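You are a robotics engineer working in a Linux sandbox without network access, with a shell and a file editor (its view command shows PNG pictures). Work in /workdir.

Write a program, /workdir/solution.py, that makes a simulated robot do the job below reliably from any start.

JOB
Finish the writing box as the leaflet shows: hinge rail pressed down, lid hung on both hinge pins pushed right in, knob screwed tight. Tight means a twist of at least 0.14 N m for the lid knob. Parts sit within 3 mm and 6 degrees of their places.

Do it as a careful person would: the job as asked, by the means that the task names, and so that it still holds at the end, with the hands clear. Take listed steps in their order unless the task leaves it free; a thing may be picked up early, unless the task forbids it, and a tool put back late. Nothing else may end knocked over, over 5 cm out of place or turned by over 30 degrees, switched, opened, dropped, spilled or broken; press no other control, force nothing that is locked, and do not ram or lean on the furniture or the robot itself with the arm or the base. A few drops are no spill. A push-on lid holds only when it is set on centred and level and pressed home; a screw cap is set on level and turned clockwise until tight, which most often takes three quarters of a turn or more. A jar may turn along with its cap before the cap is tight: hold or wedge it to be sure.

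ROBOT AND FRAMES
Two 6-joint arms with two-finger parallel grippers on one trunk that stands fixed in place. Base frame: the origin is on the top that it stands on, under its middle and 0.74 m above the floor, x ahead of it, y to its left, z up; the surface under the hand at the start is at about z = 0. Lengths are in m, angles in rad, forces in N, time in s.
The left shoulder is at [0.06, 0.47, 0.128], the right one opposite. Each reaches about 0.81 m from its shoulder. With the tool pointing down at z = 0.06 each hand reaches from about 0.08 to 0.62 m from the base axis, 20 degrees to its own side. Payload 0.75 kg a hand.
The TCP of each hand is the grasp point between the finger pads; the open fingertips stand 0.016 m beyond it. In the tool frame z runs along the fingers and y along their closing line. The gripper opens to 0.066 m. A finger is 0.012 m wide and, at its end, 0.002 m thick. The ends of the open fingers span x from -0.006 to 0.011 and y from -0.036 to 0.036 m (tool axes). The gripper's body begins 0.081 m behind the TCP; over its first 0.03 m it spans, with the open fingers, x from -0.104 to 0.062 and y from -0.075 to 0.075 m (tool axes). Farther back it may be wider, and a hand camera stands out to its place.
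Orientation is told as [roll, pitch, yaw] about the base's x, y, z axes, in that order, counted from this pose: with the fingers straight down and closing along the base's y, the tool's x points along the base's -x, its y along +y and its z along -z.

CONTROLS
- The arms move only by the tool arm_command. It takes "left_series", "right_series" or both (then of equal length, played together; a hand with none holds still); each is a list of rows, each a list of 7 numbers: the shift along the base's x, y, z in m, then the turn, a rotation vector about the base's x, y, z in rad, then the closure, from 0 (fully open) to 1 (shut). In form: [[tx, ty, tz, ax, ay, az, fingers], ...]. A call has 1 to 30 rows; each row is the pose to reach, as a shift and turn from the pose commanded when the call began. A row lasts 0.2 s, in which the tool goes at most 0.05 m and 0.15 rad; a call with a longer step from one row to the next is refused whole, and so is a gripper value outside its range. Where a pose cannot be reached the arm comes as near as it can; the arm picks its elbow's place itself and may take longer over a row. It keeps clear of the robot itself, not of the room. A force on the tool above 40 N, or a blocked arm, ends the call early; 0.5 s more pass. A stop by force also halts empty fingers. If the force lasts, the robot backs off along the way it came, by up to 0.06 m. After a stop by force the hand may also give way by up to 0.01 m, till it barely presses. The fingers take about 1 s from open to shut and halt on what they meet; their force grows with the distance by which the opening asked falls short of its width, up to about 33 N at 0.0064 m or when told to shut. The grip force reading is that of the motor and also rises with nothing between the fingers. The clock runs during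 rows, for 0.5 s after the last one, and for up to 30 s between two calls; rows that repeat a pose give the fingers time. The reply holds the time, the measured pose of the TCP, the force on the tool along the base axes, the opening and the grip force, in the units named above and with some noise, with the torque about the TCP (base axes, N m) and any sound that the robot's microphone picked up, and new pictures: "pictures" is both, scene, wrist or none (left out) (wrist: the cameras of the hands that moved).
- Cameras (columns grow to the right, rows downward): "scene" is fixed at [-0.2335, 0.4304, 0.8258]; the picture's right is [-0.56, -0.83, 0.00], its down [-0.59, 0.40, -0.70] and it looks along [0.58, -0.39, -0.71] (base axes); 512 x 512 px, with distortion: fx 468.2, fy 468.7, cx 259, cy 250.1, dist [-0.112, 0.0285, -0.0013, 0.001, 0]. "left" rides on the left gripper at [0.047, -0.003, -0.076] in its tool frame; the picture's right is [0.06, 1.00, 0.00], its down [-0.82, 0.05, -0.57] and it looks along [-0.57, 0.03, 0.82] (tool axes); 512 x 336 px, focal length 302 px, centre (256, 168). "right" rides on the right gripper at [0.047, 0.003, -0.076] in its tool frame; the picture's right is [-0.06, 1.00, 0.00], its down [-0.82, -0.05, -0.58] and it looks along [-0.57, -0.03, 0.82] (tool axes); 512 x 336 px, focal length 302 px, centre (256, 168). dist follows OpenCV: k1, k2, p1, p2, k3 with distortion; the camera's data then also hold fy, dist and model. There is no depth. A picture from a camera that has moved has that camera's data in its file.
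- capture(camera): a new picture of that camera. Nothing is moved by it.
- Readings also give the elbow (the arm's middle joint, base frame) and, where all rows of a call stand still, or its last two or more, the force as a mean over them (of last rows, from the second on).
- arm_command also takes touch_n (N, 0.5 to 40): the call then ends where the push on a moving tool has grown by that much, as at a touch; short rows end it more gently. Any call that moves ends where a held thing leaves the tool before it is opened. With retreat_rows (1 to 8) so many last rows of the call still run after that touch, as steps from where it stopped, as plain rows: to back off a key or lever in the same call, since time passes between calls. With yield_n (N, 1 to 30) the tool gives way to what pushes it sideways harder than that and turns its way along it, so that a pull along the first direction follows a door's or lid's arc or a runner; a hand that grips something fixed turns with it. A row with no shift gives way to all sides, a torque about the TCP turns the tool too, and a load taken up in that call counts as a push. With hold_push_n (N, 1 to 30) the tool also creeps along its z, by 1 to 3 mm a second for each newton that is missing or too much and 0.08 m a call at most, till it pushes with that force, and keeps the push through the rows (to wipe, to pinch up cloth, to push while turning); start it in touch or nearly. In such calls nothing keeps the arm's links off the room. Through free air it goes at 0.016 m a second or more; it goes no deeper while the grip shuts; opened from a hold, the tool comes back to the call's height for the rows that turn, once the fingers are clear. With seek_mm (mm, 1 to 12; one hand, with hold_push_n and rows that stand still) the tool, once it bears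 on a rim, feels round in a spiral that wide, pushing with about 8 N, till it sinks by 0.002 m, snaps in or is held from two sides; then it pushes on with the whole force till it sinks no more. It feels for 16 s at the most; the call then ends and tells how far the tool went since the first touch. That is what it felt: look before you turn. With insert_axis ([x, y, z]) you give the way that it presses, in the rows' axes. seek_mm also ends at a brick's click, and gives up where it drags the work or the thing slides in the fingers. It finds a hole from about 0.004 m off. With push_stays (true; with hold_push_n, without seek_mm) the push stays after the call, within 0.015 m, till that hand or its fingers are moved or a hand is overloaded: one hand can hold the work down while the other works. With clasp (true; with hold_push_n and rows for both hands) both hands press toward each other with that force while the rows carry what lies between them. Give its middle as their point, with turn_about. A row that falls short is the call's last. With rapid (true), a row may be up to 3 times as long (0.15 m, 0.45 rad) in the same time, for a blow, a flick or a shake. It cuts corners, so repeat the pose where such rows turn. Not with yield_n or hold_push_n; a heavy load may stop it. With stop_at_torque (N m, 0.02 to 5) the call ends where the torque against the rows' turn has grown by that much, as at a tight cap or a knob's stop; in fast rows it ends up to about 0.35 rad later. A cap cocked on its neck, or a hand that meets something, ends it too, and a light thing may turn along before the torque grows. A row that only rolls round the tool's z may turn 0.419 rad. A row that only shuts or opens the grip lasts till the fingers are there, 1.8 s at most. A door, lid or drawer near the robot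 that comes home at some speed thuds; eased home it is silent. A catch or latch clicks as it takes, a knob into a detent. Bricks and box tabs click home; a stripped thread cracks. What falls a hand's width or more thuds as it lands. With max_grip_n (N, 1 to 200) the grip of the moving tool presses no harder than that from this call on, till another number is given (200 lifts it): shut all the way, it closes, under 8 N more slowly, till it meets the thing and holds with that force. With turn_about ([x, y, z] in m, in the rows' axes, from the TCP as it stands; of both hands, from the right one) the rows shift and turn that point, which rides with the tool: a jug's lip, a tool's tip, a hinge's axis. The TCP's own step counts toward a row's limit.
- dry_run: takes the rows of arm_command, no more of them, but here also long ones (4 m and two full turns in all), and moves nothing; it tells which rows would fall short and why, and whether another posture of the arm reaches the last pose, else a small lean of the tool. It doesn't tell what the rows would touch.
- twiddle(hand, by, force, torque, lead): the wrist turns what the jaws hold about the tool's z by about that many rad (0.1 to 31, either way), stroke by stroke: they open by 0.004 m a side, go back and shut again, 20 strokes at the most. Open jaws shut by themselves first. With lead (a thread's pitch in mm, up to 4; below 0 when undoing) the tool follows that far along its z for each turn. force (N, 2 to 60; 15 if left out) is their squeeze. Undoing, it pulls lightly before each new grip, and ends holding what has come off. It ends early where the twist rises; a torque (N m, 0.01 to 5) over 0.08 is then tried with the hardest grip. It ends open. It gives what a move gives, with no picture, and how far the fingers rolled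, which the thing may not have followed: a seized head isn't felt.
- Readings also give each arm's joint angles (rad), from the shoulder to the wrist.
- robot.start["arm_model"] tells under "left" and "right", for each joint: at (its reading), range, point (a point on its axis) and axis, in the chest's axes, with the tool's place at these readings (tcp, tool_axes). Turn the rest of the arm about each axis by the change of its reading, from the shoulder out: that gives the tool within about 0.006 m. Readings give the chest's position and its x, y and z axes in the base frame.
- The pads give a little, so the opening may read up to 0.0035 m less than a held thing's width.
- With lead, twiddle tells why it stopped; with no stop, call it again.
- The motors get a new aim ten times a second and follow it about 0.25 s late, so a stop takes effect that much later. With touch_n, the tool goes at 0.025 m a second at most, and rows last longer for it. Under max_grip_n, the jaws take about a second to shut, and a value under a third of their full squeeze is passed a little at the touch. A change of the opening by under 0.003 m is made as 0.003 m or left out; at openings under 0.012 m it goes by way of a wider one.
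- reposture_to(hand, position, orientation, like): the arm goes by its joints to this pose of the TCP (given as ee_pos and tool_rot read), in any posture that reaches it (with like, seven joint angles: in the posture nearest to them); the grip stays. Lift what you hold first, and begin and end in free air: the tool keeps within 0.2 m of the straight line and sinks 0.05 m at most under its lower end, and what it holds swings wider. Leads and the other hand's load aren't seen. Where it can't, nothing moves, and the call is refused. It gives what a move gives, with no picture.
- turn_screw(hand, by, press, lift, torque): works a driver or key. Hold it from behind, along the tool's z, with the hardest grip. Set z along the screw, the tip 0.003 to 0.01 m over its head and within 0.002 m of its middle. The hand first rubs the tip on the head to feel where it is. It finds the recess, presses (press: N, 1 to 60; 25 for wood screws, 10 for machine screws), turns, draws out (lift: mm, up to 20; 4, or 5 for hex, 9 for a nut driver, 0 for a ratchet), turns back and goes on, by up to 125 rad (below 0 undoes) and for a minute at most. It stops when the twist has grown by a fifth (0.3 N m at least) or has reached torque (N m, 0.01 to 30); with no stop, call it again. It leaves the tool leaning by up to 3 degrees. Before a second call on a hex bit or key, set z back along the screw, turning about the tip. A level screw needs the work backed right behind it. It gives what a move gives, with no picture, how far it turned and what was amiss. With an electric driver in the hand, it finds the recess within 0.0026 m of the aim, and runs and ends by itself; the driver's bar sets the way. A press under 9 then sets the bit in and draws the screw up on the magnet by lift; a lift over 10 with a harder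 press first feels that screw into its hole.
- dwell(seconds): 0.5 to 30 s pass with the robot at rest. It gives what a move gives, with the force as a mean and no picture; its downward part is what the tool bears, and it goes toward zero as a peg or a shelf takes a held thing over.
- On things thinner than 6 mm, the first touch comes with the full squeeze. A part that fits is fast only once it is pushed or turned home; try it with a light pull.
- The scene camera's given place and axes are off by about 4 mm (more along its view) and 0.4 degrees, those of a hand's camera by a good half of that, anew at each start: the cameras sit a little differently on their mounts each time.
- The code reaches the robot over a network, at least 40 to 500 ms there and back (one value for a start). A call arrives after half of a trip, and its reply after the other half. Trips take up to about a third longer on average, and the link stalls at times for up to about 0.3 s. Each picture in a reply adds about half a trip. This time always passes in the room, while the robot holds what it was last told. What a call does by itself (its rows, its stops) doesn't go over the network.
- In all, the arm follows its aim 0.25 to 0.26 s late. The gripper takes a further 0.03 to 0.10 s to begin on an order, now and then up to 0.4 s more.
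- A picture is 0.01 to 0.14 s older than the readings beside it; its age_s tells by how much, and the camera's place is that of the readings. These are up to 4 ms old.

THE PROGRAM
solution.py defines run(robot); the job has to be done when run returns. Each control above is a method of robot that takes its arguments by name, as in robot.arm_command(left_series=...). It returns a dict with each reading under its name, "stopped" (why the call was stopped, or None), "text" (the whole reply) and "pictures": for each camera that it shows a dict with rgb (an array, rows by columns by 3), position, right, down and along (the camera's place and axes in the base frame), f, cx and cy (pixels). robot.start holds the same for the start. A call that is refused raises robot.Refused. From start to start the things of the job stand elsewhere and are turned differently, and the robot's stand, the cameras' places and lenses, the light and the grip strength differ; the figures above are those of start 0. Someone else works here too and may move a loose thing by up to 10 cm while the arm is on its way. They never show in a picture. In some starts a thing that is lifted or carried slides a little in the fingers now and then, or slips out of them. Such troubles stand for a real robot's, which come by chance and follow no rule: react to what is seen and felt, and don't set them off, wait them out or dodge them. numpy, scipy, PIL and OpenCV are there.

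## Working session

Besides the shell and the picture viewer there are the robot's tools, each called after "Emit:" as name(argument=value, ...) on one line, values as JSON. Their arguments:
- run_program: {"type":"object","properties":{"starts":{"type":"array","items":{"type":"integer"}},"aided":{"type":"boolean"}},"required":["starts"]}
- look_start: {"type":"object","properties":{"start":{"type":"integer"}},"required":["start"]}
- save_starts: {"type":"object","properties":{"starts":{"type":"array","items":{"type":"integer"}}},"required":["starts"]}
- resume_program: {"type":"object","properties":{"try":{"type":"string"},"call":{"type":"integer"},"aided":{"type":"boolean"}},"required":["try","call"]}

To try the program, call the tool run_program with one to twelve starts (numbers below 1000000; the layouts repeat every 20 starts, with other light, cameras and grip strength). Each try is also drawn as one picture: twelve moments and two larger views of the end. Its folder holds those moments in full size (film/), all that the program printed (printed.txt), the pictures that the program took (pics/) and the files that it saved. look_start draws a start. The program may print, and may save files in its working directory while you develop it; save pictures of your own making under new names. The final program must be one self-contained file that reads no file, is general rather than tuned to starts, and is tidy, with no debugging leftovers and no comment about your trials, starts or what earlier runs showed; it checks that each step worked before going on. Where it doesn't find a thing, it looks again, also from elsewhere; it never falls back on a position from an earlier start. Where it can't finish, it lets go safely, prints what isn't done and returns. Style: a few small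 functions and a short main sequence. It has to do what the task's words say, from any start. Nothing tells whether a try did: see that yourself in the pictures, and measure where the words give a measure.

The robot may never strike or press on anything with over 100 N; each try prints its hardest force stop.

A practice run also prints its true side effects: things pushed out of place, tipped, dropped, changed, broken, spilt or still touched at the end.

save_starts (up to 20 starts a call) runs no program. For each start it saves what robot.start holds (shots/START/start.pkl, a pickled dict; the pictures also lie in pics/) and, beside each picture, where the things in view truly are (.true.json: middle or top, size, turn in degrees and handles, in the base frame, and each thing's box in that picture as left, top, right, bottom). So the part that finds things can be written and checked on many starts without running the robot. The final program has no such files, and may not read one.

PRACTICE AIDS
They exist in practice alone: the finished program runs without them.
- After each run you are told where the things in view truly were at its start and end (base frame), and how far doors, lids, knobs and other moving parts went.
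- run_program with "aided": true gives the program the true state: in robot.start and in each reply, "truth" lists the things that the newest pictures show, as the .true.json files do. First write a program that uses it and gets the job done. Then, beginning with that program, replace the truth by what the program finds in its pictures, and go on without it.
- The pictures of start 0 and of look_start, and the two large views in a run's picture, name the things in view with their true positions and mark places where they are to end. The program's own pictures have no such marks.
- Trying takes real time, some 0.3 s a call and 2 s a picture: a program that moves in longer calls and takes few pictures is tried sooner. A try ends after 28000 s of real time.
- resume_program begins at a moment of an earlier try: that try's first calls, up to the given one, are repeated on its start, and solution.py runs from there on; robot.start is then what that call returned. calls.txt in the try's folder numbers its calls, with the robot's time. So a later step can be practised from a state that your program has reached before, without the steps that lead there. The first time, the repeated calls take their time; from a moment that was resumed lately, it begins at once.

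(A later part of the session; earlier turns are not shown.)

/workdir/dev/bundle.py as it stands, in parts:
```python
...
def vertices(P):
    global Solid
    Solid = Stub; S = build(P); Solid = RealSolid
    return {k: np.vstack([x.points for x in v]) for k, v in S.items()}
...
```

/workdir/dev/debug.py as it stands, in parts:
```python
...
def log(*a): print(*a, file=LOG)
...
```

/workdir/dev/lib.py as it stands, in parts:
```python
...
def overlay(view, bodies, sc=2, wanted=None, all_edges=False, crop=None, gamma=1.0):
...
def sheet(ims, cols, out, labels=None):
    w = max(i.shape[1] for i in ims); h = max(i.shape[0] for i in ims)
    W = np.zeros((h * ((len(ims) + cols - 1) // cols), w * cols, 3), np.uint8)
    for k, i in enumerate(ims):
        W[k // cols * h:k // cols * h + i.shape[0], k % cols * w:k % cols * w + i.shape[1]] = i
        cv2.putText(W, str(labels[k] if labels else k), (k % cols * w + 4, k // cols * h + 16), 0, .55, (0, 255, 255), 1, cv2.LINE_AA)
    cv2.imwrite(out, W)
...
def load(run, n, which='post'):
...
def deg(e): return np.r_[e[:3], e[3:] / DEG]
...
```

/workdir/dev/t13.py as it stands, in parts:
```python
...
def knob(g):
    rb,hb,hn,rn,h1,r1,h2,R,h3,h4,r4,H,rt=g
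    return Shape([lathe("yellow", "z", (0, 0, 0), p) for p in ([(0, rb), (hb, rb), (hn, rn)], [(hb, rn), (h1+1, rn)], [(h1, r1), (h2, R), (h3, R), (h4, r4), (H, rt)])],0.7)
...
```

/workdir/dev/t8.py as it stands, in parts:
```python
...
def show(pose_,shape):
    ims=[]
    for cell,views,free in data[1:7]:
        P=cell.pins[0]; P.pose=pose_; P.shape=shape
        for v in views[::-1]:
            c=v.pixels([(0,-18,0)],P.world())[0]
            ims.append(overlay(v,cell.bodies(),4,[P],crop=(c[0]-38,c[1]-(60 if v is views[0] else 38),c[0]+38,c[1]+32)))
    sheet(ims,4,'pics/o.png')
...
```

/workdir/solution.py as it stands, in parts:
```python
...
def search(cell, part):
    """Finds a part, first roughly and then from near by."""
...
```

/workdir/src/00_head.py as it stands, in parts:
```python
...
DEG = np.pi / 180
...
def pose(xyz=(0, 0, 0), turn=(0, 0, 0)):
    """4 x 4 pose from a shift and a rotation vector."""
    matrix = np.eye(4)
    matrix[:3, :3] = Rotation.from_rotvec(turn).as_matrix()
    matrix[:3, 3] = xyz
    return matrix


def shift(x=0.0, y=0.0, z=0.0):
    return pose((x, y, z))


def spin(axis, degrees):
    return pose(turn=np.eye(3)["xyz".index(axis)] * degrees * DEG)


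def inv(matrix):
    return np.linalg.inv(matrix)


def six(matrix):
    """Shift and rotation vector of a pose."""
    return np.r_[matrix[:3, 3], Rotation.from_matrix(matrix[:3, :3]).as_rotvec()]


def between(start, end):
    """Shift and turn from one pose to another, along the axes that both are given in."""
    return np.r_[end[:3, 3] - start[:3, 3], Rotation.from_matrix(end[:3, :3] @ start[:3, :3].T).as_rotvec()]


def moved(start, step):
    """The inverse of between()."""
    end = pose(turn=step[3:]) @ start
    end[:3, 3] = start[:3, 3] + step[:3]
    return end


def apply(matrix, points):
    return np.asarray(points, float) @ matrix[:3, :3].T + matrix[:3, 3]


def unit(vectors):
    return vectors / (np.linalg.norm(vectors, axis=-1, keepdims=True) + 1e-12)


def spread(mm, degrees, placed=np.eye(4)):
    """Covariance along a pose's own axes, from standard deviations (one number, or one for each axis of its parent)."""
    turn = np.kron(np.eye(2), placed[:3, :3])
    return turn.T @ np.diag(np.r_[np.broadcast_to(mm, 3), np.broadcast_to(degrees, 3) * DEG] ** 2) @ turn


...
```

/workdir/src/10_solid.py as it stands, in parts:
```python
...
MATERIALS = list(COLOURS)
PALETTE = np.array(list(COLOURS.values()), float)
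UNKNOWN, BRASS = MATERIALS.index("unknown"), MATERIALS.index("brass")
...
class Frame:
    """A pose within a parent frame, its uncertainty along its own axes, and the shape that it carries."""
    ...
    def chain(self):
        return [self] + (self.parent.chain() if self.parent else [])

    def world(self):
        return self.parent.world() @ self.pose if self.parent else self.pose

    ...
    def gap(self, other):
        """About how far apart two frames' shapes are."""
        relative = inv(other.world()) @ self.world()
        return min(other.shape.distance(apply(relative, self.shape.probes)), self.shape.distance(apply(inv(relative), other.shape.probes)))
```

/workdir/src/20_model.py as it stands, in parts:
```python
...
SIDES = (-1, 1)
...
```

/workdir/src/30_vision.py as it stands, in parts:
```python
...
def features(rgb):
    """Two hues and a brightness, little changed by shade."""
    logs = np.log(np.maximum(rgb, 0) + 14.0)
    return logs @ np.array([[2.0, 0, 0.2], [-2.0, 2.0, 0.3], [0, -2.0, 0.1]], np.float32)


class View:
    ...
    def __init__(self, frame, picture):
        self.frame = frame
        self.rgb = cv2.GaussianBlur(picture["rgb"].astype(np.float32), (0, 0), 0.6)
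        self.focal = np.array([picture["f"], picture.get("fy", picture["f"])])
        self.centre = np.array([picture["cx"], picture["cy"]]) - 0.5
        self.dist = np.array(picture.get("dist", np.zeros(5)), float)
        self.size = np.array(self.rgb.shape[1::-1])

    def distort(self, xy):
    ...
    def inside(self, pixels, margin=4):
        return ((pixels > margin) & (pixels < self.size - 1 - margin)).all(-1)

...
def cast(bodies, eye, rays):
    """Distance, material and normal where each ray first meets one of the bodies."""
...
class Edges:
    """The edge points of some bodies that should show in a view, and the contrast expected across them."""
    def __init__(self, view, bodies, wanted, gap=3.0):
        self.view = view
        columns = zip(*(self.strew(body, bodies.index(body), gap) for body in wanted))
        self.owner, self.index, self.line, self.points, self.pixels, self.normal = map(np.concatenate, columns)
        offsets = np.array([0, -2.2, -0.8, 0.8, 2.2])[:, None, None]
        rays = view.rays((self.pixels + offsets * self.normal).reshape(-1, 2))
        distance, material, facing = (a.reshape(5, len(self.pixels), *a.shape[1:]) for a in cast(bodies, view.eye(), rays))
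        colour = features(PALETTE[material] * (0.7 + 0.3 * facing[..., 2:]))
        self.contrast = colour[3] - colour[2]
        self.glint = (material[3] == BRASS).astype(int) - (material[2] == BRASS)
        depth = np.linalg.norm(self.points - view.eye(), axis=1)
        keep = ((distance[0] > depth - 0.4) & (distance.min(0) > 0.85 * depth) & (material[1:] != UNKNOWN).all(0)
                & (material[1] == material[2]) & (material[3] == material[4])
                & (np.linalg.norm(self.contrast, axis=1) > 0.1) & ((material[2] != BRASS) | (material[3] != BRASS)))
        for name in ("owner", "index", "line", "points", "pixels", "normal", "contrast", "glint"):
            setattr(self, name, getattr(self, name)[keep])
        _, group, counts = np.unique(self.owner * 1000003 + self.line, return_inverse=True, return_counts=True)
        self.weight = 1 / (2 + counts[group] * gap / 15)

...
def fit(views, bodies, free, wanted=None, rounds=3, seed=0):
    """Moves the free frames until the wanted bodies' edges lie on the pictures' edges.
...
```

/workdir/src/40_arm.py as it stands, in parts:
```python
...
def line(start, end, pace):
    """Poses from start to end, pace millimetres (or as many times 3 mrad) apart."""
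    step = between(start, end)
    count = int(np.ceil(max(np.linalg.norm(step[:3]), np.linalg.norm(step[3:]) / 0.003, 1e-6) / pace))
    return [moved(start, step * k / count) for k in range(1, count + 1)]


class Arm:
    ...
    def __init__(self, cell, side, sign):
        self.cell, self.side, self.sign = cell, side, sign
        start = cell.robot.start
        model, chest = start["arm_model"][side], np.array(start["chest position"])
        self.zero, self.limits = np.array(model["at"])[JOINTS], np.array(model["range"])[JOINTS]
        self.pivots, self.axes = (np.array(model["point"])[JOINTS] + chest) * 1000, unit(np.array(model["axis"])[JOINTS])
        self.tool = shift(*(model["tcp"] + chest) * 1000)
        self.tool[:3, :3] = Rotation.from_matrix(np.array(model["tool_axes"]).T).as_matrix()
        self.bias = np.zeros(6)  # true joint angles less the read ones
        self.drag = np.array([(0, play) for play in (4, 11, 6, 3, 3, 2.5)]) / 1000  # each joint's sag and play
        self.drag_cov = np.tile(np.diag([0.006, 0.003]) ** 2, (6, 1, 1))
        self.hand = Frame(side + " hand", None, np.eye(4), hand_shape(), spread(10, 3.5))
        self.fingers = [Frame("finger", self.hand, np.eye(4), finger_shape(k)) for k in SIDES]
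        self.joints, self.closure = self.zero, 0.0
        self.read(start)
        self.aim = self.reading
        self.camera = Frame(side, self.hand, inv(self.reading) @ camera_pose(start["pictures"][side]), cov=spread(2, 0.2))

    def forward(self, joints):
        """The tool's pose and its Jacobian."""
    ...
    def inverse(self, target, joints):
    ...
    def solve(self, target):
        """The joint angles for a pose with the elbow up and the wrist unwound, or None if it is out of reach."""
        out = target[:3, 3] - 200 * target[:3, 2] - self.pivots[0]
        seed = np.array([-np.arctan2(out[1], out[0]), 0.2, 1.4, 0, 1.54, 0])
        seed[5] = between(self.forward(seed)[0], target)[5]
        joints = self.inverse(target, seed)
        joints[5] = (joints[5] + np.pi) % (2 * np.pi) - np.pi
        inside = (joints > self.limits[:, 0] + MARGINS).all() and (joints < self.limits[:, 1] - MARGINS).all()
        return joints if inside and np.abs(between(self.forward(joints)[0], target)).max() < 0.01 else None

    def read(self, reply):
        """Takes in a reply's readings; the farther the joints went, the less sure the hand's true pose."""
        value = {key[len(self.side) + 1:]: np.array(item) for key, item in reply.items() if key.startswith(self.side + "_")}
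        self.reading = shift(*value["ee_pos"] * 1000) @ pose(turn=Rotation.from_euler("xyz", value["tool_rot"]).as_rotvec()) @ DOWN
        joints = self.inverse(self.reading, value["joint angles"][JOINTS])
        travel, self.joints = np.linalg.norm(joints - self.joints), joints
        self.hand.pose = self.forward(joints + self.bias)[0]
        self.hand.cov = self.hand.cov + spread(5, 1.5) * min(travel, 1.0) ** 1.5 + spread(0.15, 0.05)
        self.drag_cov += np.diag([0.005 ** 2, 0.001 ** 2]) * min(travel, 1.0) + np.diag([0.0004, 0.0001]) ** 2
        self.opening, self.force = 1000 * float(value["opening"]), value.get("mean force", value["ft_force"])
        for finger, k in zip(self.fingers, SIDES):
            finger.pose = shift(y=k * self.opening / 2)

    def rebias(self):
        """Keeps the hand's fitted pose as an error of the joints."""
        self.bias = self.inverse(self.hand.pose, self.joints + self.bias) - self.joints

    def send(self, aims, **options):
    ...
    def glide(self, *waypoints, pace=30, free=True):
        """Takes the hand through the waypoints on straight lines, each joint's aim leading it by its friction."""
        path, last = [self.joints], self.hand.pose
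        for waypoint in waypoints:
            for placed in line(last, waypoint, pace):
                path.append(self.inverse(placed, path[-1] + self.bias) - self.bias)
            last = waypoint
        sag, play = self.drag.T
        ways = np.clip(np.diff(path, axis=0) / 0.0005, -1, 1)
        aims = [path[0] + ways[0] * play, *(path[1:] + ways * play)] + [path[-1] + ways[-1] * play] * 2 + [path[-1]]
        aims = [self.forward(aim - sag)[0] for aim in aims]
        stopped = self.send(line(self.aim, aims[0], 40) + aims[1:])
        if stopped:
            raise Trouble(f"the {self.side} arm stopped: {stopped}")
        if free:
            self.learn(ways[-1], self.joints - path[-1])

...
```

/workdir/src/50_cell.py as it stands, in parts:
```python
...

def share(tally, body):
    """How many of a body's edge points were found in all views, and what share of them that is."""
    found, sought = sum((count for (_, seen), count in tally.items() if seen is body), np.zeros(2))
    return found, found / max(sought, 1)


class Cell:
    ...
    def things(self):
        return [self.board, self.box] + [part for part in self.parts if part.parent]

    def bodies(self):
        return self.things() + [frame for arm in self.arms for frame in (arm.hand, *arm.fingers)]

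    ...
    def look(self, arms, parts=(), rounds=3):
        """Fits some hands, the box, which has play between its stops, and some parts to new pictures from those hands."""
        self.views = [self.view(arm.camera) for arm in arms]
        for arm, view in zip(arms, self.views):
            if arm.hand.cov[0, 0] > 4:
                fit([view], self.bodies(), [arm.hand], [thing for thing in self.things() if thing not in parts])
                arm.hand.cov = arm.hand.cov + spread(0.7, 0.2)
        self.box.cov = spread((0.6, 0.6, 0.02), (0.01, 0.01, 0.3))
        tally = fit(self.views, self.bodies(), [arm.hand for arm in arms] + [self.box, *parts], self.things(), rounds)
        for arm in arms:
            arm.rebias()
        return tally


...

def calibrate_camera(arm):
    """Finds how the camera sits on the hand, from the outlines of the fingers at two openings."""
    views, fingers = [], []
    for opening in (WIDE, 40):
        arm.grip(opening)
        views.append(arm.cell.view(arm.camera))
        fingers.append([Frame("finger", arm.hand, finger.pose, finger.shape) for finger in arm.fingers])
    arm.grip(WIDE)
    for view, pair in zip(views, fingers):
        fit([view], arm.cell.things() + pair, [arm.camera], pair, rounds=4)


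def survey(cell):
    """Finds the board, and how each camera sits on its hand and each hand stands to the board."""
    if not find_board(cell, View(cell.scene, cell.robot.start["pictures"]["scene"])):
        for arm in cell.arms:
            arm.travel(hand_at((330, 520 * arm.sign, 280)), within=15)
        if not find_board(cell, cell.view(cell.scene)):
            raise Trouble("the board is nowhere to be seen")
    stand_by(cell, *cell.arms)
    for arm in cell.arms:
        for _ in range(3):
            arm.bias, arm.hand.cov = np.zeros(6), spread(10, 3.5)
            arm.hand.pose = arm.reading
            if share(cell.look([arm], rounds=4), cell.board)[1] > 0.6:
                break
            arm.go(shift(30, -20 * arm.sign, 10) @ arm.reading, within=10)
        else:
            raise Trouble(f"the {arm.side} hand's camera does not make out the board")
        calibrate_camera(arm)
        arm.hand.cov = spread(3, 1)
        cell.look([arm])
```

```bash
cd /workdir && cp -r src /tmp/src_027 && python3 - <<'E'
def sub(p,a,b,n=1):
    s=open(p).read(); assert s.count(a)>=1,(p,a); open(p,'w').write(s.replace(a,b))
p='src/40_arm.py'
sub(p,'''        self.bias = np.zeros(6)  # true joint angles less the read ones
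''','')
sub(p,'''        self.joints, self.closure = self.zero, 0.0
        self.read(start)
''','''        self.joints, self.closure = self.zero, 0.0
        self.forget()
        self.read(start)
''')
sub(p,'''        self.hand.pose = self.forward(joints + self.bias)[0]
        self.hand.cov = self.hand.cov + spread(5, 1.5) * min(travel, 1.0) ** 1.5 + spread(0.15, 0.05)
''','''        self.residue, self.roamed = self.offset + (self.residue - self.offset) * np.exp(-travel ** 2), self.roamed + travel
        self.hand.pose = moved(self.forward(joints + self.bias)[0], self.residue)
        self.hand.cov = self.hand.cov + spread(3.5, 1.2) * min(travel, 1.0) ** 1.5 + spread(0.15, 0.05)
''')
sub(p,'''    def rebias(self):
        """Keeps the hand's fitted pose as an error of the joints."""
        self.bias = self.inverse(self.hand.pose, self.joints + self.bias) - self.joints
''','''    def forget(self):
        """Knows nothing of the errors of the readings: each joint's bias, the stand's offset, and a residue that holds near by."""
        self.bias, self.offset, self.residue, self.roamed = np.zeros(6), np.zeros(6), np.zeros(6), 1.0
        self.error_cov = np.diag(np.r_[np.repeat((1, 3), 3) * DEG, np.repeat((5, 0.1 * DEG), 3)] ** 2)

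    def rebias(self):
        """Learns about those errors from the hand's fitted pose."""
        placed, jacobian = self.forward(self.joints + self.bias)
        rows = np.c_[jacobian, np.eye(6)]
        gain = self.error_cov @ rows.T @ inv(rows @ self.error_cov @ rows.T + spread(2, 0.3) / np.clip(self.roamed, 0.02, 1))
        step = gain @ between(moved(placed, self.offset), self.hand.pose)
        self.bias, self.offset, self.error_cov = self.bias + step[:6], self.offset + step[6:], self.error_cov - gain @ rows @ self.error_cov
        self.residue, self.roamed = between(self.forward(self.joints + self.bias)[0], self.hand.pose), 0.0
''')
sub(p,"path.append(self.inverse(placed, path[-1] + self.bias) - self.bias)","path.append(self.inverse(moved(placed, -self.residue), path[-1] + self.bias) - self.bias)")
sub(p,'''        out = target[:3, 3] - 200 * target[:3, 2] - self.pivots[0]
''','''        out = target[:3, 3] - 200 * target[:3, 2] - self.pivots[0]
        if np.hypot(*out[:2]) < 90 or np.linalg.norm(out) > 640:
            return None
''')

p='src/30_vision.py'
sub(p,'''        self.frame = frame
        self.rgb''','''        self.frame, self.hands = frame, []
        self.rgb''')
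sub(p,"for a in cast(bodies, view.eye(), rays))\n        colour = features(PALETTE[material] * (0.7 + 0.3 * facing[..., 2:]))\n        self.contrast = colour[3] - colour[2]",
"""for a in cast(bodies + view.hands, view.eye(), rays))
        shaded = distance > distance[2:4].min(0) + 4
        colour = features(PALETTE[material] * (0.7 + 0.3 * facing[..., 2:]) * (1 - 0.22 * shaded[..., None]))
        self.contrast = colour[3] - colour[2]""")

p='src/50_cell.py'
sub(p,'''def share(tally, body):
    """How many of a body's edge points were found in all views, and what share of them that is."""
    found, sought = sum((count for (_, seen), count in tally.items() if seen is body), np.zeros(2))''',
'''def share(tally, which):
    """How many edge points of a body, or in a view, were found, and what share of them that is."""
    found, sought = sum((count for key, count in tally.items() if which in key), np.zeros(2))''')
sub(p,'''        for arm, view in zip(arms, self.views):
            if arm.hand.cov[0, 0] > 4:
                fit([view], self.bodies(), [arm.hand], [thing for thing in self.things() if thing not in parts])
                arm.hand.cov = arm.hand.cov + spread(0.7, 0.2)
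        self.box.cov = spread((0.6, 0.6, 0.02), (0.01, 0.01, 0.3))
        tally = fit(self.views, self.bodies(), [arm.hand for arm in arms] + [self.box, *parts], self.things(), rounds)
        for arm in arms:
            arm.rebias()
        return tally
''','''        priors = [(arm.hand.pose, arm.hand.cov) for arm in arms]
        for arm, view in zip(arms, self.views):
            if arm.hand.cov[0, 0] > 4:
                self.locate(arm.hand, view, [thing for thing in self.things() if thing not in parts])
        self.box.cov = spread((0.6, 0.6, 0.02), (0.01, 0.01, 0.3))
        tally = fit(self.views, self.bodies(), [arm.hand for arm in arms] + [self.box, *parts], self.things(), rounds)
        for arm, view, (placed, cov) in zip(arms, self.views, priors):
            if share(tally, view)[1] > 0.45:
                arm.rebias()
            else:
                arm.hand.pose, arm.hand.cov = placed, cov + spread(2, 0.5)
        return tally

    def locate(self, frame, view, things):
        """Fits a hand or camera to the things that its view shows, searching ever more widely."""
        placed, cov = frame.pose, frame.cov
        for wider in (1, 4, 9):
            frame.cov = wider * cov
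            found, portion = share(fit([view], self.bodies(), [frame], things, seed=wider), view)
            if portion > 0.55 and found > 30 * wider ** 0.5:
                frame.cov = frame.cov + spread(0.7, 0.2)
                return
            frame.pose, frame.cov = placed, cov
''')
sub(p,'''            arm.bias, arm.hand.cov = np.zeros(6), spread(10, 3.5)
            arm.hand.pose = arm.reading
''','''            arm.forget()
            arm.hand.pose, arm.hand.cov = arm.reading, spread(10, 3.5)
''')
sub(p,'''        calibrate_camera(arm)
        arm.hand.cov''','''        calibrate_camera(arm)
        arm.forget()
        arm.hand.cov''')
E
cat > src/60_search.py <<'E'


# ---------------------------------------------------------------- finding a part that may be anywhere

class Relief:
    """The height of all that is known to stand on the table."""

    def __init__(self, cell):
        self.corner = cell.board.pose[:2, 3] - (300, 500)
        grid = np.stack(np.meshgrid(np.arange(0, 501, 3), np.arange(0, 1001, 3), indexing="ij"), -1) + self.corner
        eye = np.array([0, 0, 1e5])
        rays = unit(np.c_[grid.reshape(-1, 2), np.zeros(grid[..., 0].size)] - eye)
        heights = eye[2] + cast([thing for thing in cell.things() if cell.board in thing.chain()], eye, rays)[0] * rays[:, 2]
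        self.heights = cv2.erode(heights.reshape(grid.shape[:2]).clip(0).astype(np.float32), np.ones((3, 3)))

    def under(self, points):
        cells = np.clip(np.round((points[..., :2] - self.corner) / 3).astype(int), 0, np.array(self.heights.shape) - 1)
        return self.heights[cells[..., 0], cells[..., 1]]


class Clues:
    """What a view shows that the known things do not explain: patches of a part's colour, and edges in eight directions."""

    def __init__(self, cell, view, part):
        self.view = view
        grid = np.stack(np.meshgrid(*(np.arange(1, size, 3) for size in view.size)), -1)
        rays = view.rays(grid.reshape(-1, 2))
        distance, material, _ = cast(cell.things() + view.hands, view.eye(), rays)
        x, y, _ = apply(inv(cell.board.pose), view.eye() + rays * np.minimum(distance, 1e4)[:, None]).T
        open_ground = (x > -300) & (x < 175) & (np.abs(y) < 500) & (material < MATERIALS.index("finger"))
        self.distance, material = (cv2.resize(a.reshape(grid.shape[:2]).astype(np.float32), tuple(view.size), interpolation=cv2.INTER_NEAREST)
                                   for a in (np.where(open_ground, distance, 0), np.where(open_ground, material, UNKNOWN)))
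        self.colour = self.stray_colour(material.astype(int), part.shape.solids[0].material)
        self.edges = self.stray_edges(Edges(view, cell.things(), cell.things(), gap=2))

    def stray_colour(self, material, wanted):
        """From 1, where a pixel has the wanted colour and should have another, to -1, where it has that other."""
        colour, palette = features(self.view.rgb), features(PALETTE)
        known = np.isin(material, [MATERIALS.index(name) for name in ("board", "wood")])
        palette += np.median((colour - palette[material])[known], axis=0) if known.any() else 0
        misfit = np.linalg.norm(colour - palette[MATERIALS.index("finger")], axis=2)
        for k in np.unique(material[material != UNKNOWN]):
            if (material == k).sum() > 3000:
                palette[k] = np.median(colour[material == k], axis=0)
            near = cv2.dilate((material == k).astype(np.uint8), np.ones((5, 5))) > 0
            misfit[near] = np.minimum(misfit, np.linalg.norm(colour - palette[k], axis=2))[near]
        return np.clip((misfit - np.linalg.norm(colour - palette[wanted], axis=2)) / 0.3, -1, 1) * (material != UNKNOWN)

    def stray_edges(self, known):
        """For each direction of the normal, how much of an edge there is at each pixel, apart from the known edges."""
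        logs = np.log(self.view.rgb.clip(0) + 14)
        down, across = np.gradient(logs, axis=(0, 1))
        maps = []
        for normal in np.c_[np.cos(np.arange(8) * np.pi / 8), np.sin(np.arange(8) * np.pi / 8)]:
            stroke = cv2.line(np.zeros((11, 11), np.float32), *(tuple(np.round(5 + 5 * k * normal[::-1] * (1, -1)).astype(int)) for k in SIDES), 1)
            slope, sideways = (np.linalg.norm(cv2.filter2D(across * a + down * b, -1, stroke / stroke.sum()), axis=2)
                               for a, b in (normal, normal[::-1] * (1, -1)))
            explained = np.zeros(slope.shape, np.uint8)
            explained[tuple(known.pixels[np.abs(known.normal @ normal) > 0.85].round().astype(int).T[::-1])] = 1
            clutter = cv2.blur(slope, (13, 13)) + sideways + 0.02
            maps.append(slope ** 4 / (slope ** 4 + clutter ** 4) * (cv2.dilate(explained, np.ones((7, 7))) == 0))
        return np.array(maps, np.float32)

    def sharpen(self, reach):
        """Sets by how many pixels an edge may be missed."""
        self.near = np.array([cv2.blur(cv2.dilate(plane, np.ones((reach, reach))), (reach, reach)) for plane in self.edges])

    def project(self, poses, points):
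        """Pixels of some points for many poses, as columns and rows, and whether they show."""
        relative = (inv(self.view.frame.world()) @ poses).astype(np.float32)
        local = points.astype(np.float32) @ relative[:, :3, :3].transpose(0, 2, 1) + relative[:, None, :3, 3]
        pixels = self.view.distort(local[..., :2] / np.maximum(local[..., 2:], 1)) * self.view.focal + self.view.centre
        cells = tuple(np.clip(pixels[..., k] + 0.5, 0, self.view.size[k] - 1).astype(int) for k in (1, 0))
        return pixels, cells, self.view.inside(pixels) & (np.linalg.norm(local, axis=2) < self.distance[cells] + 5)

    def score(self, poses, shape, index, inner):
        """How well some edge points and inner points of a shape agree with the clues, for many poses."""
        points = shape.points[index]
        pixels, cells, shows = self.project(poses, points)
        along = self.project(poses, points + shape.steps[index])[0] - pixels
        direction = np.round(np.arctan2(along[..., 0], -along[..., 1]) * 8 / np.pi).astype(int) % 8
        eyes = ((self.view.eye() - poses[:, None, :3, 3]) @ poses[:, :3, :3])[:, 0]
        first, second = (eyes @ normal.T > (normal * points).sum(1) for normal in (shape.first[index], shape.second[index]))
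        drawn = (first != second) + 0.5 * (first & second & shape.sharp[index])
        edges = ((self.near[(direction, *cells)] - 0.3) * drawn * shows).sum(1) / (drawn.sum(1) + 1)
        _, cells, shows = self.project(poses, inner)
        return edges + 0.4 * (self.colour[cells] * shows).mean(1)


def turns(vectors):
    poses = np.tile(np.eye(4), (len(vectors), 1, 1))
    poses[:, :3, :3] = Rotation.from_rotvec(vectors).as_matrix()
    return poses


def scatter(cell, clues, part, count, rng):
    """Random poses in which a part might have come to lie where the clues allow, half of them tilted."""
    shape, relief = part.shape, Relief(cell)
    clue = max(clues, key=lambda clue: (clue.colour > 0.3).sum())
    odds = (cv2.blur(clue.colour, (5, 5)).clip(0) ** 2 + 0.05 * (np.abs(clue.colour) < 0.2) + 1e-9) * (clue.distance > 0) + 1e-12
    rows, columns = np.unravel_index(rng.choice(odds.size, count, p=(odds / odds.sum()).ravel()), odds.shape)
    rays, size = clue.view.rays(np.c_[columns, rows]), np.ptp(shape.corners, axis=0)
    places = clue.view.eye() + rays * (clue.distance[rows, columns] - rng.uniform(0, 30, count))[:, None]
    poses = (turns(rng.normal(0, (0.4, 0.4, 0), (count, 3)) * (rng.random((count, 1)) < 0.5)) @ turns(rng.uniform(-np.pi, np.pi, (count, 1)) * (0, 0, 1))
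             @ np.array([spin(*rest) for rest in part.rests])[rng.integers(len(part.rests), size=count)] @ shift(*-shape.middle))
    poses[:, :3, 3] += places + rng.normal(0, size.max() / 10, (count, 3))
    probes = shape.probes[np.r_[ConvexHull(shape.probes).vertices[:40], rng.choice(len(shape.probes), 40)]]
    for chunk in np.array_split(poses, count // 4000):
        points = probes @ chunk[:, :3, :3].transpose(0, 2, 1) + chunk[:, None, :3, 3]
        chunk[:, 2, 3] += (relief.under(points) - points[..., 2]).max(1)
    return poses


def recognise(cell, views, part, seed=0):
    """Sifts and nudges many poses of a part by the clues in some views, then fits the best; tells how good it is."""
    part.parent, shape, rng = None, part.shape, np.random.default_rng(seed)
    clues = [Clues(cell, view, part) for view in views]
    plain = np.flatnonzero([shape.solids[k].material == shape.solids[0].material for k in shape.solid])
    index = rng.choice(plain, 120)
    inner = 0.85 * shape.points[index[:40]] + 0.15 * shape.points[index[40:80]]

    def score(poses):
        return np.concatenate([np.mean([clue.score(chunk, shape, index, inner) for clue in clues], axis=0)
                               for chunk in np.array_split(poses, len(poses) // 2000 + 1)])

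    poses = scatter(cell, clues, part, 60000, rng)
    for reach, keep, nudge in ((11, 400, 6), (11, 300, 5), (9, 200, 4), (7, 150, 3), (7, 100, 2), (5, 80, 1.5), (5, 60, 1), (3, 60, 0)):
        for clue in clues:
            clue.sharpen(reach)
        poses = poses[np.argsort(-score(poses))[:keep]]
        steps = rng.normal(0, nudge, (keep * 40, 6)) * (rng.random((keep * 40, 6)) < 0.5)
        steps[::40] = 0
        nudges = turns(steps[:, 3:] * 1.5 / np.ptp(shape.corners, axis=0).max())
        nudges[:, :3, 3] = steps[:, :3]
        tries = np.repeat(poses @ shift(*shape.middle), 40, axis=0) @ nudges @ shift(*-shape.middle)
        poses = tries[40 * np.arange(keep) + score(tries).reshape(keep, 40).argmax(1)]
    part.parent, results = cell.board, []
    while len(poses) and len(results) < 8:
        part.pose, part.cov = inv(cell.board.pose) @ poses[0], spread(2, 3)
        found, portion = share(fit(views, cell.things(), [part], [part]), part)
        fits = min(part.gap(thing) for thing in cell.things() if thing is not part)
        results.append((portion * found / (found + 8), score(part.world()[None])[0], fits, part.pose, part.cov))
        poses = poses[np.abs((poses - poses[0]) @ np.c_[shape.corners, np.ones(len(shape.corners))].T).max((1, 2)) > 8]
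    return results
E
cat > dev/t31.py <<'E'
exec(open('/workdir/dev/lib.py').read())
def frozen(run,ns,name):
    views=[]
    for n in ns:
        cell,vs,free=load('/workdir/runs/'+run,n)
        for v in vs:
            v.hands=[Frame(f.name,None,f.world(),f.shape) for a in cell.arms for f in (a.hand,*a.fingers)]; v.frame=Frame(v.frame.name,None,v.frame.world()); views.append(v)
    return cell,views,[p for p in cell.parts if p.name==name][0]
if __name__=='__main__':
    ims=[]
    for arg in sys.argv[1:]:
        run,ns,name=arg.split(':'); cell,views,part=frozen(run,[int(n) for n in ns.split(',')],name)
        t0=time.time(); res=recognise(cell,views,part); print(arg,'t %.1f'%(time.time()-t0))
        res.sort(key=lambda r:-r[0]*r[1])
        for r in res[:4]: print('    q %.2f s %.2f gap %.1f'%r[:3],apply(r[3],part.shape.middle),deg(six(r[3]))[3:])
        part.pose=res[0][3]
        for v in views: ims.append(overlay(v,cell.things(),sc=1,wanted=[part],gamma=0.8)[:336])
        part.parent=None; c=Clues(cell,views[0],part)
        ims.append((np.dstack([c.edges.max(0),c.colour.clip(0),(-c.colour).clip(0)*0.4])*255).astype(np.uint8)[:336])
    sheet(ims,3,'/tmp/a.png')
E
python3 dev/t31.py 027_start9:24,30:partition 027_start9:26,28:partition 027_start9:17,19:partition 026_start7:22,24:partition
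```

```text
027_start9:24,30:partition t 7.3
    q 0.91 s 0.55 gap -1.1 [-47.64  26.47  23.91] [79.71 42.81 44.95]
    q 0.93 s 0.54 gap -0.3 [-47.54  26.42  24.15] [82.84 44.46 43.94]
    q 0.90 s 0.54 gap -0.5 [-47.57  26.42  24.13] [83.33 44.75 43.77]
    q 0.86 s 0.57 gap 0.0 [-47.52  26.43  24.15] [ 49.98 -92.96 -93.29]
027_start9:26,28:partition t 7.8
    q 0.90 s 0.37 gap -0.8 [-47.25  26.1   23.32] [ 50.13 -93.18 -93.29]
    q 0.90 s 0.37 gap -0.8 [-47.25  26.12  23.34] [ 50.11 -93.26 -93.23]
    q 0.90 s 0.36 gap -1.0 [-47.27  26.09  23.32] [ 50.05 -92.93 -93.51]
    q 0.90 s 0.34 gap -0.8 [-47.25  26.11  23.32] [82.11 43.9  44.05]
027_start9:17,19:partition t 7.2
    q 0.75 s 0.20 gap -2.5 [-50.44  17.39  29.63] [ 51.28 -96.05 -89.48]
    q 0.55 s 0.27 gap 0.4 [-70.53 -30.02  67.86] [57.73 60.87 40.65]
    q 0.70 s 0.20 gap -5.9 [-43.    33.98  23.8 ] [78.94 47.25 43.29]
    q 0.57 s 0.21 gap -2.5 [-51.56   8.79  37.92] [73.6  47.54 42.77]
026_start7:22,24:partition t 7.4
    q 0.96 s 0.68 gap -0.3 [-65.66 137.03  18.09] [89.39  4.66  5.11]
    q 0.95 s 0.68 gap -0.8 [-65.67 136.91  17.89] [   7.24 -125.07 -123.57]
```

View /tmp/a.png

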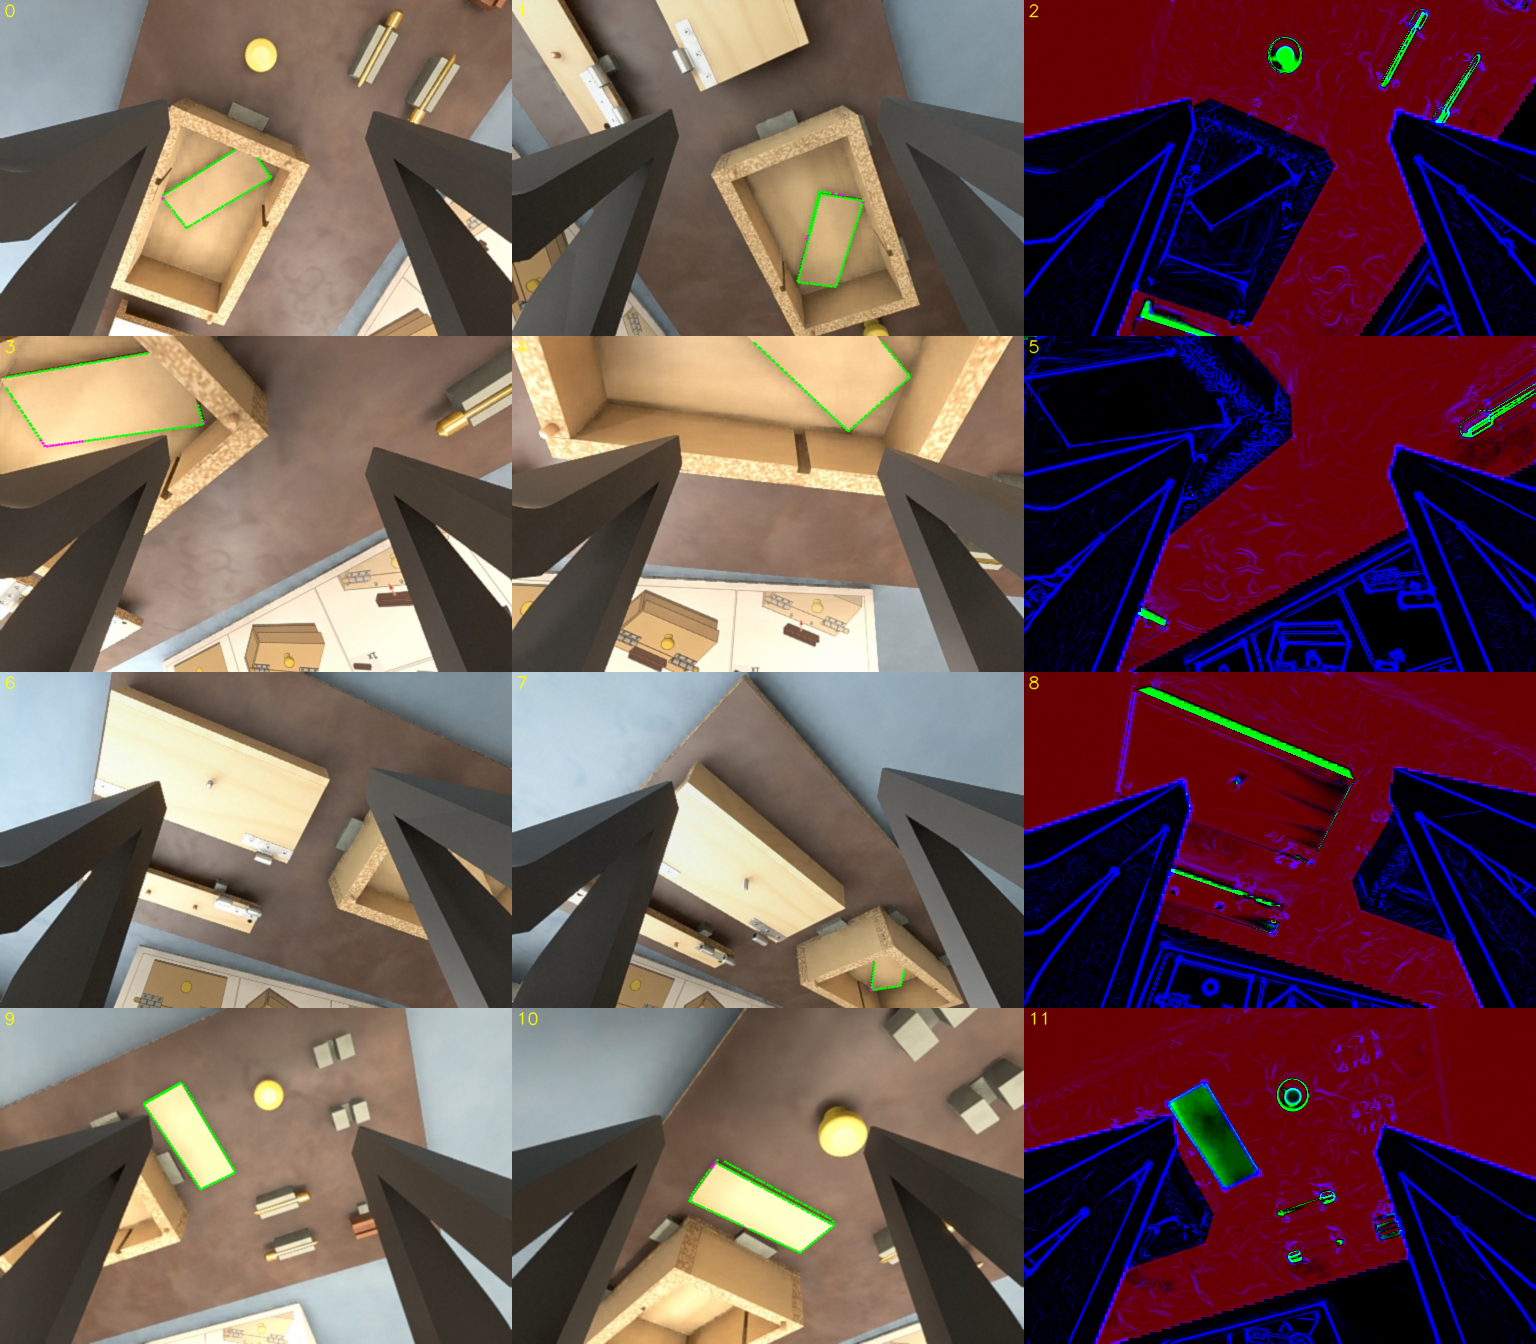

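```bash
cd /workdir && cat > dev/t32.py <<'E'
exec(open('/workdir/dev/t31.py').read().split("if __name__")[0])
import re
def truthmid(line,cell,part,post):
    e=np.array(re.search(r'est-true \[(.*?)\]',line)[1].split(),float); return apply(post,part.shape.middle)-e
for run in sys.argv[1:]:
    L=[l for l in open(f'/workdir/runs/{run}/log.txt') if l.startswith('  recognise') and 'est-true' in l and l.split()[2] in ('lid','knob')]
    for l in L:
        n=int(l.split()[1]); name=l.split()[2]
        cell,views,part=frozen(run,[n],name); tm=truthmid(l,cell,part,part.pose)
        if name=='lid': cell.knob.parent=None if n<16 else cell.knob.parent
        t0=time.time(); res=recognise(cell,views,part); res.sort(key=lambda r:-r[0]*r[1])
        print(run,n,name,views[0].frame.name,'old q',l.split()[5],'t %.0f'%(time.time()-t0),' | '.join('q %.2f s %.2f gap %.0f err %.0f up %.1f yaw %.0f'%(*r[:3],np.linalg.norm(apply(r[3],part.shape.middle)-tm),r[3][2,2],np.arctan2(r[3][1,0],r[3][0,0])/DEG) for r in res[:2]),flush=True)
E
(python3 dev/t32.py 026_start7 027_start0 027_start2 027_start5 > /tmp/o1 &  python3 dev/t32.py 027_start19 027_start18 027_start9 026_start6 > /tmp/o2; wait; cat /tmp/o1 /tmp/o2)
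```

```text
026_start7 6 lid right old q 0.77 t 8 q 0.93 s 0.52 gap -0 err 1 up 0.9 yaw -80 | q 0.93 s 0.51 gap -0 err 1 up 0.9 yaw -80
026_start7 8 lid right old q 0.07 t 9 q 0.95 s 0.14 gap -1 err 1 up 0.9 yaw -80 | q 0.95 s 0.13 gap 0 err 1 up 1.0 yaw -80
026_start7 10 lid right old q 0.47 t 8 q 0.88 s 0.13 gap 0 err 1 up 0.9 yaw -80 | q 0.31 s 0.19 gap 2 err 86 up 0.9 yaw -29
026_start7 13 lid scene old q 0.81 t 7 q 0.86 s 0.34 gap 4 err 21 up 1.0 yaw -79 | q 0.86 s 0.34 gap 1 err 1 up 1.0 yaw -80
026_start7 15 lid right old q 0.55 t 8 q 0.96 s 0.14 gap -1 err 2 up 1.0 yaw -80 | q 0.95 s 0.14 gap -0 err 2 up 1.0 yaw -80
026_start7 17 knob left old q 0.65 t 6 q 0.80 s 0.62 gap -5 err 4 up 0.9 yaw 82 | q 0.53 s 0.59 gap 6 err 7 up -1.0 yaw 66
026_start7 19 knob left old q 0.63 t 6 q 0.79 s 0.61 gap -0 err 0 up 1.0 yaw 149 | q 0.81 s 0.59 gap 1 err 3 up 1.0 yaw 166
027_start0 8 lid right old q 0.83 t 8 q 0.72 s 0.45 gap -2 err 6 up -1.0 yaw -4 | q 0.61 s 0.45 gap -7 err 12 up -1.0 yaw -3
027_start0 10 lid right old q 0.71 t 8 q 0.89 s 0.35 gap -1 err 2 up 1.0 yaw 176 | q 0.89 s 0.35 gap -1 err 1 up 1.0 yaw 176
027_start0 12 knob left old q 0.68 t 6 q 0.67 s 0.69 gap -2 err 2 up 0.9 yaw -173 | q 0.68 s 0.66 gap -3 err 1 up 0.9 yaw 163
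027_start0 14 knob left old q 0.74 t 6 q 0.54 s 0.81 gap 7 err 9 up -1.0 yaw -54 | q 0.55 s 0.78 gap 5 err 7 up -1.0 yaw -31
027_start0 32 lid right old q 0.75 t 7 q 0.90 s 0.42 gap 0 err 1 up 1.0 yaw 177 | q 0.78 s 0.44 gap -7 err 12 up 1.0 yaw 178
027_start0 34 lid right old q 0.75 t 7 q 0.88 s 0.39 gap -1 err 2 up 1.0 yaw 178 | q 0.85 s 0.36 gap 0 err 0 up 1.0 yaw 178
027_start2 6 lid right old q 0.75 t 7 q 0.94 s 0.32 gap -7 err 7 up 1.0 yaw 129 | q 0.68 s 0.40 gap -7 err 16 up 1.0 yaw -45
027_start2 8 lid right old q 0.83 t 7 q 0.94 s 0.47 gap -0 err 1 up 1.0 yaw 130 | q 0.94 s 0.47 gap -0 err 1 up 1.0 yaw 130
027_start2 10 knob left old q 0.53 t 5 q 0.60 s 0.54 gap 7 err 11 up 0.8 yaw 107 | q 0.62 s 0.51 gap 1 err 4 up 0.9 yaw 67
027_start2 12 knob left old q 0.56 t 5 q 0.76 s 0.63 gap 0 err 1 up 1.0 yaw 56 | q 0.77 s 0.58 gap 0 err 2 up 1.0 yaw 82
027_start5 6 lid right old q 0.82 t 8 q 0.94 s 0.61 gap -0 err 1 up 1.0 yaw -0 | q 0.77 s 0.69 gap -2 err 5 up -1.0 yaw -0
027_start5 8 lid right old q 0.68 t 7 q 0.90 s 0.45 gap -0 err 1 up 1.0 yaw 0 | q 0.59 s 0.43 gap -7 err 8 up 1.0 yaw -179
027_start5 10 knob left old q 0.72 t 6 q 0.47 s 0.70 gap 6 err 8 up -1.0 yaw -55 | q 0.41 s 0.81 gap 1 err 4 up -1.0 yaw -32
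027_start5 12 knob left old q 0.69 t 7 q 0.78 s 0.79 gap 1 err 2 up 1.0 yaw 42 | q 0.78 s 0.79 gap 0 err 1 up 1.0 yaw 72
027_start19 6 lid right old q 0.34 t 9 q 0.68 s 0.33 gap -4 err 6 up -1.0 yaw 3 | q 0.66 s 0.30 gap -5 err 7 up -1.0 yaw 4
027_start19 8 lid right old q 0.51 t 8 q 0.86 s 0.39 gap -1 err 1 up 1.0 yaw -176 | q 0.86 s 0.38 gap -1 err 2 up 1.0 yaw -176
027_start19 10 knob left old q 0.60 t 7 q 0.66 s 0.58 gap 3 err 6 up 0.9 yaw -177 | q 0.72 s 0.50 gap -2 err 1 up 0.9 yaw -177
027_start19 12 knob left old q 0.37 t 6 q 0.60 s 0.38 gap 0 err 2 up 1.0 yaw 28 | q 0.54 s 0.36 gap -1 err 1 up 1.0 yaw 30
027_start19 14 knob left old q 0.73 t 6 q 0.45 s 0.73 gap 8 err 9 up -1.0 yaw -42 | q 0.46 s 0.71 gap 6 err 8 up -1.0 yaw 74
027_start19 34 lid right old q 0.35 t 6 q 0.69 s 0.36 gap -5 err 7 up -1.0 yaw 4 | q 0.68 s 0.36 gap -4 err 4 up -1.0 yaw 3
027_start19 36 lid right old q 0.35 t 8 q 0.85 s 0.24 gap -1 err 1 up 1.0 yaw -176 | q 0.74 s 0.23 gap -7 err 21 up 1.0 yaw -177
027_start19 38 lid right old q 0.61 t 7 q 0.85 s 0.44 gap -0 err 1 up 1.0 yaw -177 | q 0.85 s 0.44 gap -1 err 1 up 1.0 yaw -177
027_start18 6 lid right old q 0.85 t 7 q 0.93 s 0.48 gap -1 err 1 up 1.0 yaw -84 | q 0.93 s 0.48 gap -1 err 1 up 1.0 yaw -84
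027_start18 8 lid right old q 0.11 t 8 q 0.84 s 0.13 gap -0 err 1 up 1.0 yaw -84 | q 0.84 s 0.12 gap -0 err 1 up 1.0 yaw -84
027_start18 10 lid right old q 0.84 t 6 q 0.70 s 0.32 gap -5 err 17 up 1.0 yaw -86 | q 0.38 s 0.38 gap -7 err 38 up 0.8 yaw 30
027_start18 12 knob left old q 0.63 t 6 q 0.61 s 0.63 gap 0 err 3 up 0.9 yaw 152 | q 0.63 s 0.61 gap 0 err 4 up 0.9 yaw 121
027_start18 14 knob left old q 0.72 t 6 q 0.82 s 0.89 gap -1 err 1 up 1.0 yaw -166 | q 0.82 s 0.88 gap 0 err 1 up 1.0 yaw -166
027_start9 6 lid right old q 0.78 t 8 q 0.94 s 0.65 gap -0 err 1 up 1.0 yaw -0 | q 0.94 s 0.64 gap -0 err 1 up 1.0 yaw -0
027_start9 8 lid right old q 0.65 t 7 q 0.90 s 0.45 gap 0 err 1 up 1.0 yaw 0 | q 0.90 s 0.45 gap -0 err 1 up 1.0 yaw 0
027_start9 10 knob left old q 0.56 t 7 q 0.74 s 0.52 gap 6 err 10 up 0.9 yaw 123 | q 0.66 s 0.53 gap -2 err 1 up 0.9 yaw 115
027_start9 12 knob left old q 0.64 t 6 q 0.83 s 0.68 gap -0 err 0 up 1.0 yaw 92 | q 0.84 s 0.64 gap -0 err 0 up 1.0 yaw 12
026_start6 6 lid right old q 0.84 t 7 q 0.96 s 0.62 gap -0 err 1 up 1.0 yaw -0 | q 0.96 s 0.62 gap -0 err 1 up 1.0 yaw -0
026_start6 8 lid right old q 0.69 t 8 q 0.87 s 0.52 gap -0 err 1 up 1.0 yaw 0 | q 0.88 s 0.51 gap 0 err 1 up 1.0 yaw 0
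026_start6 10 knob left old q 0.51 t 6 q 0.67 s 0.47 gap 5 err 8 up 0.9 yaw 146 | q 0.64 s 0.48 gap 1 err 4 up 0.9 yaw 43
026_start6 12 knob left old q 0.50 t 5 q 0.78 s 0.59 gap -1 err 0 up 1.0 yaw 142 | q 0.75 s 0.59 gap 1 err 2 up 1.0 yaw 143
026_start6 14 knob left old q 0.64 t 5 q 0.78 s 0.59 gap 1 err 3 up 1.0 yaw 130 | q 0.76 s 0.55 gap -0 err 2 up 1.0 yaw 151
```

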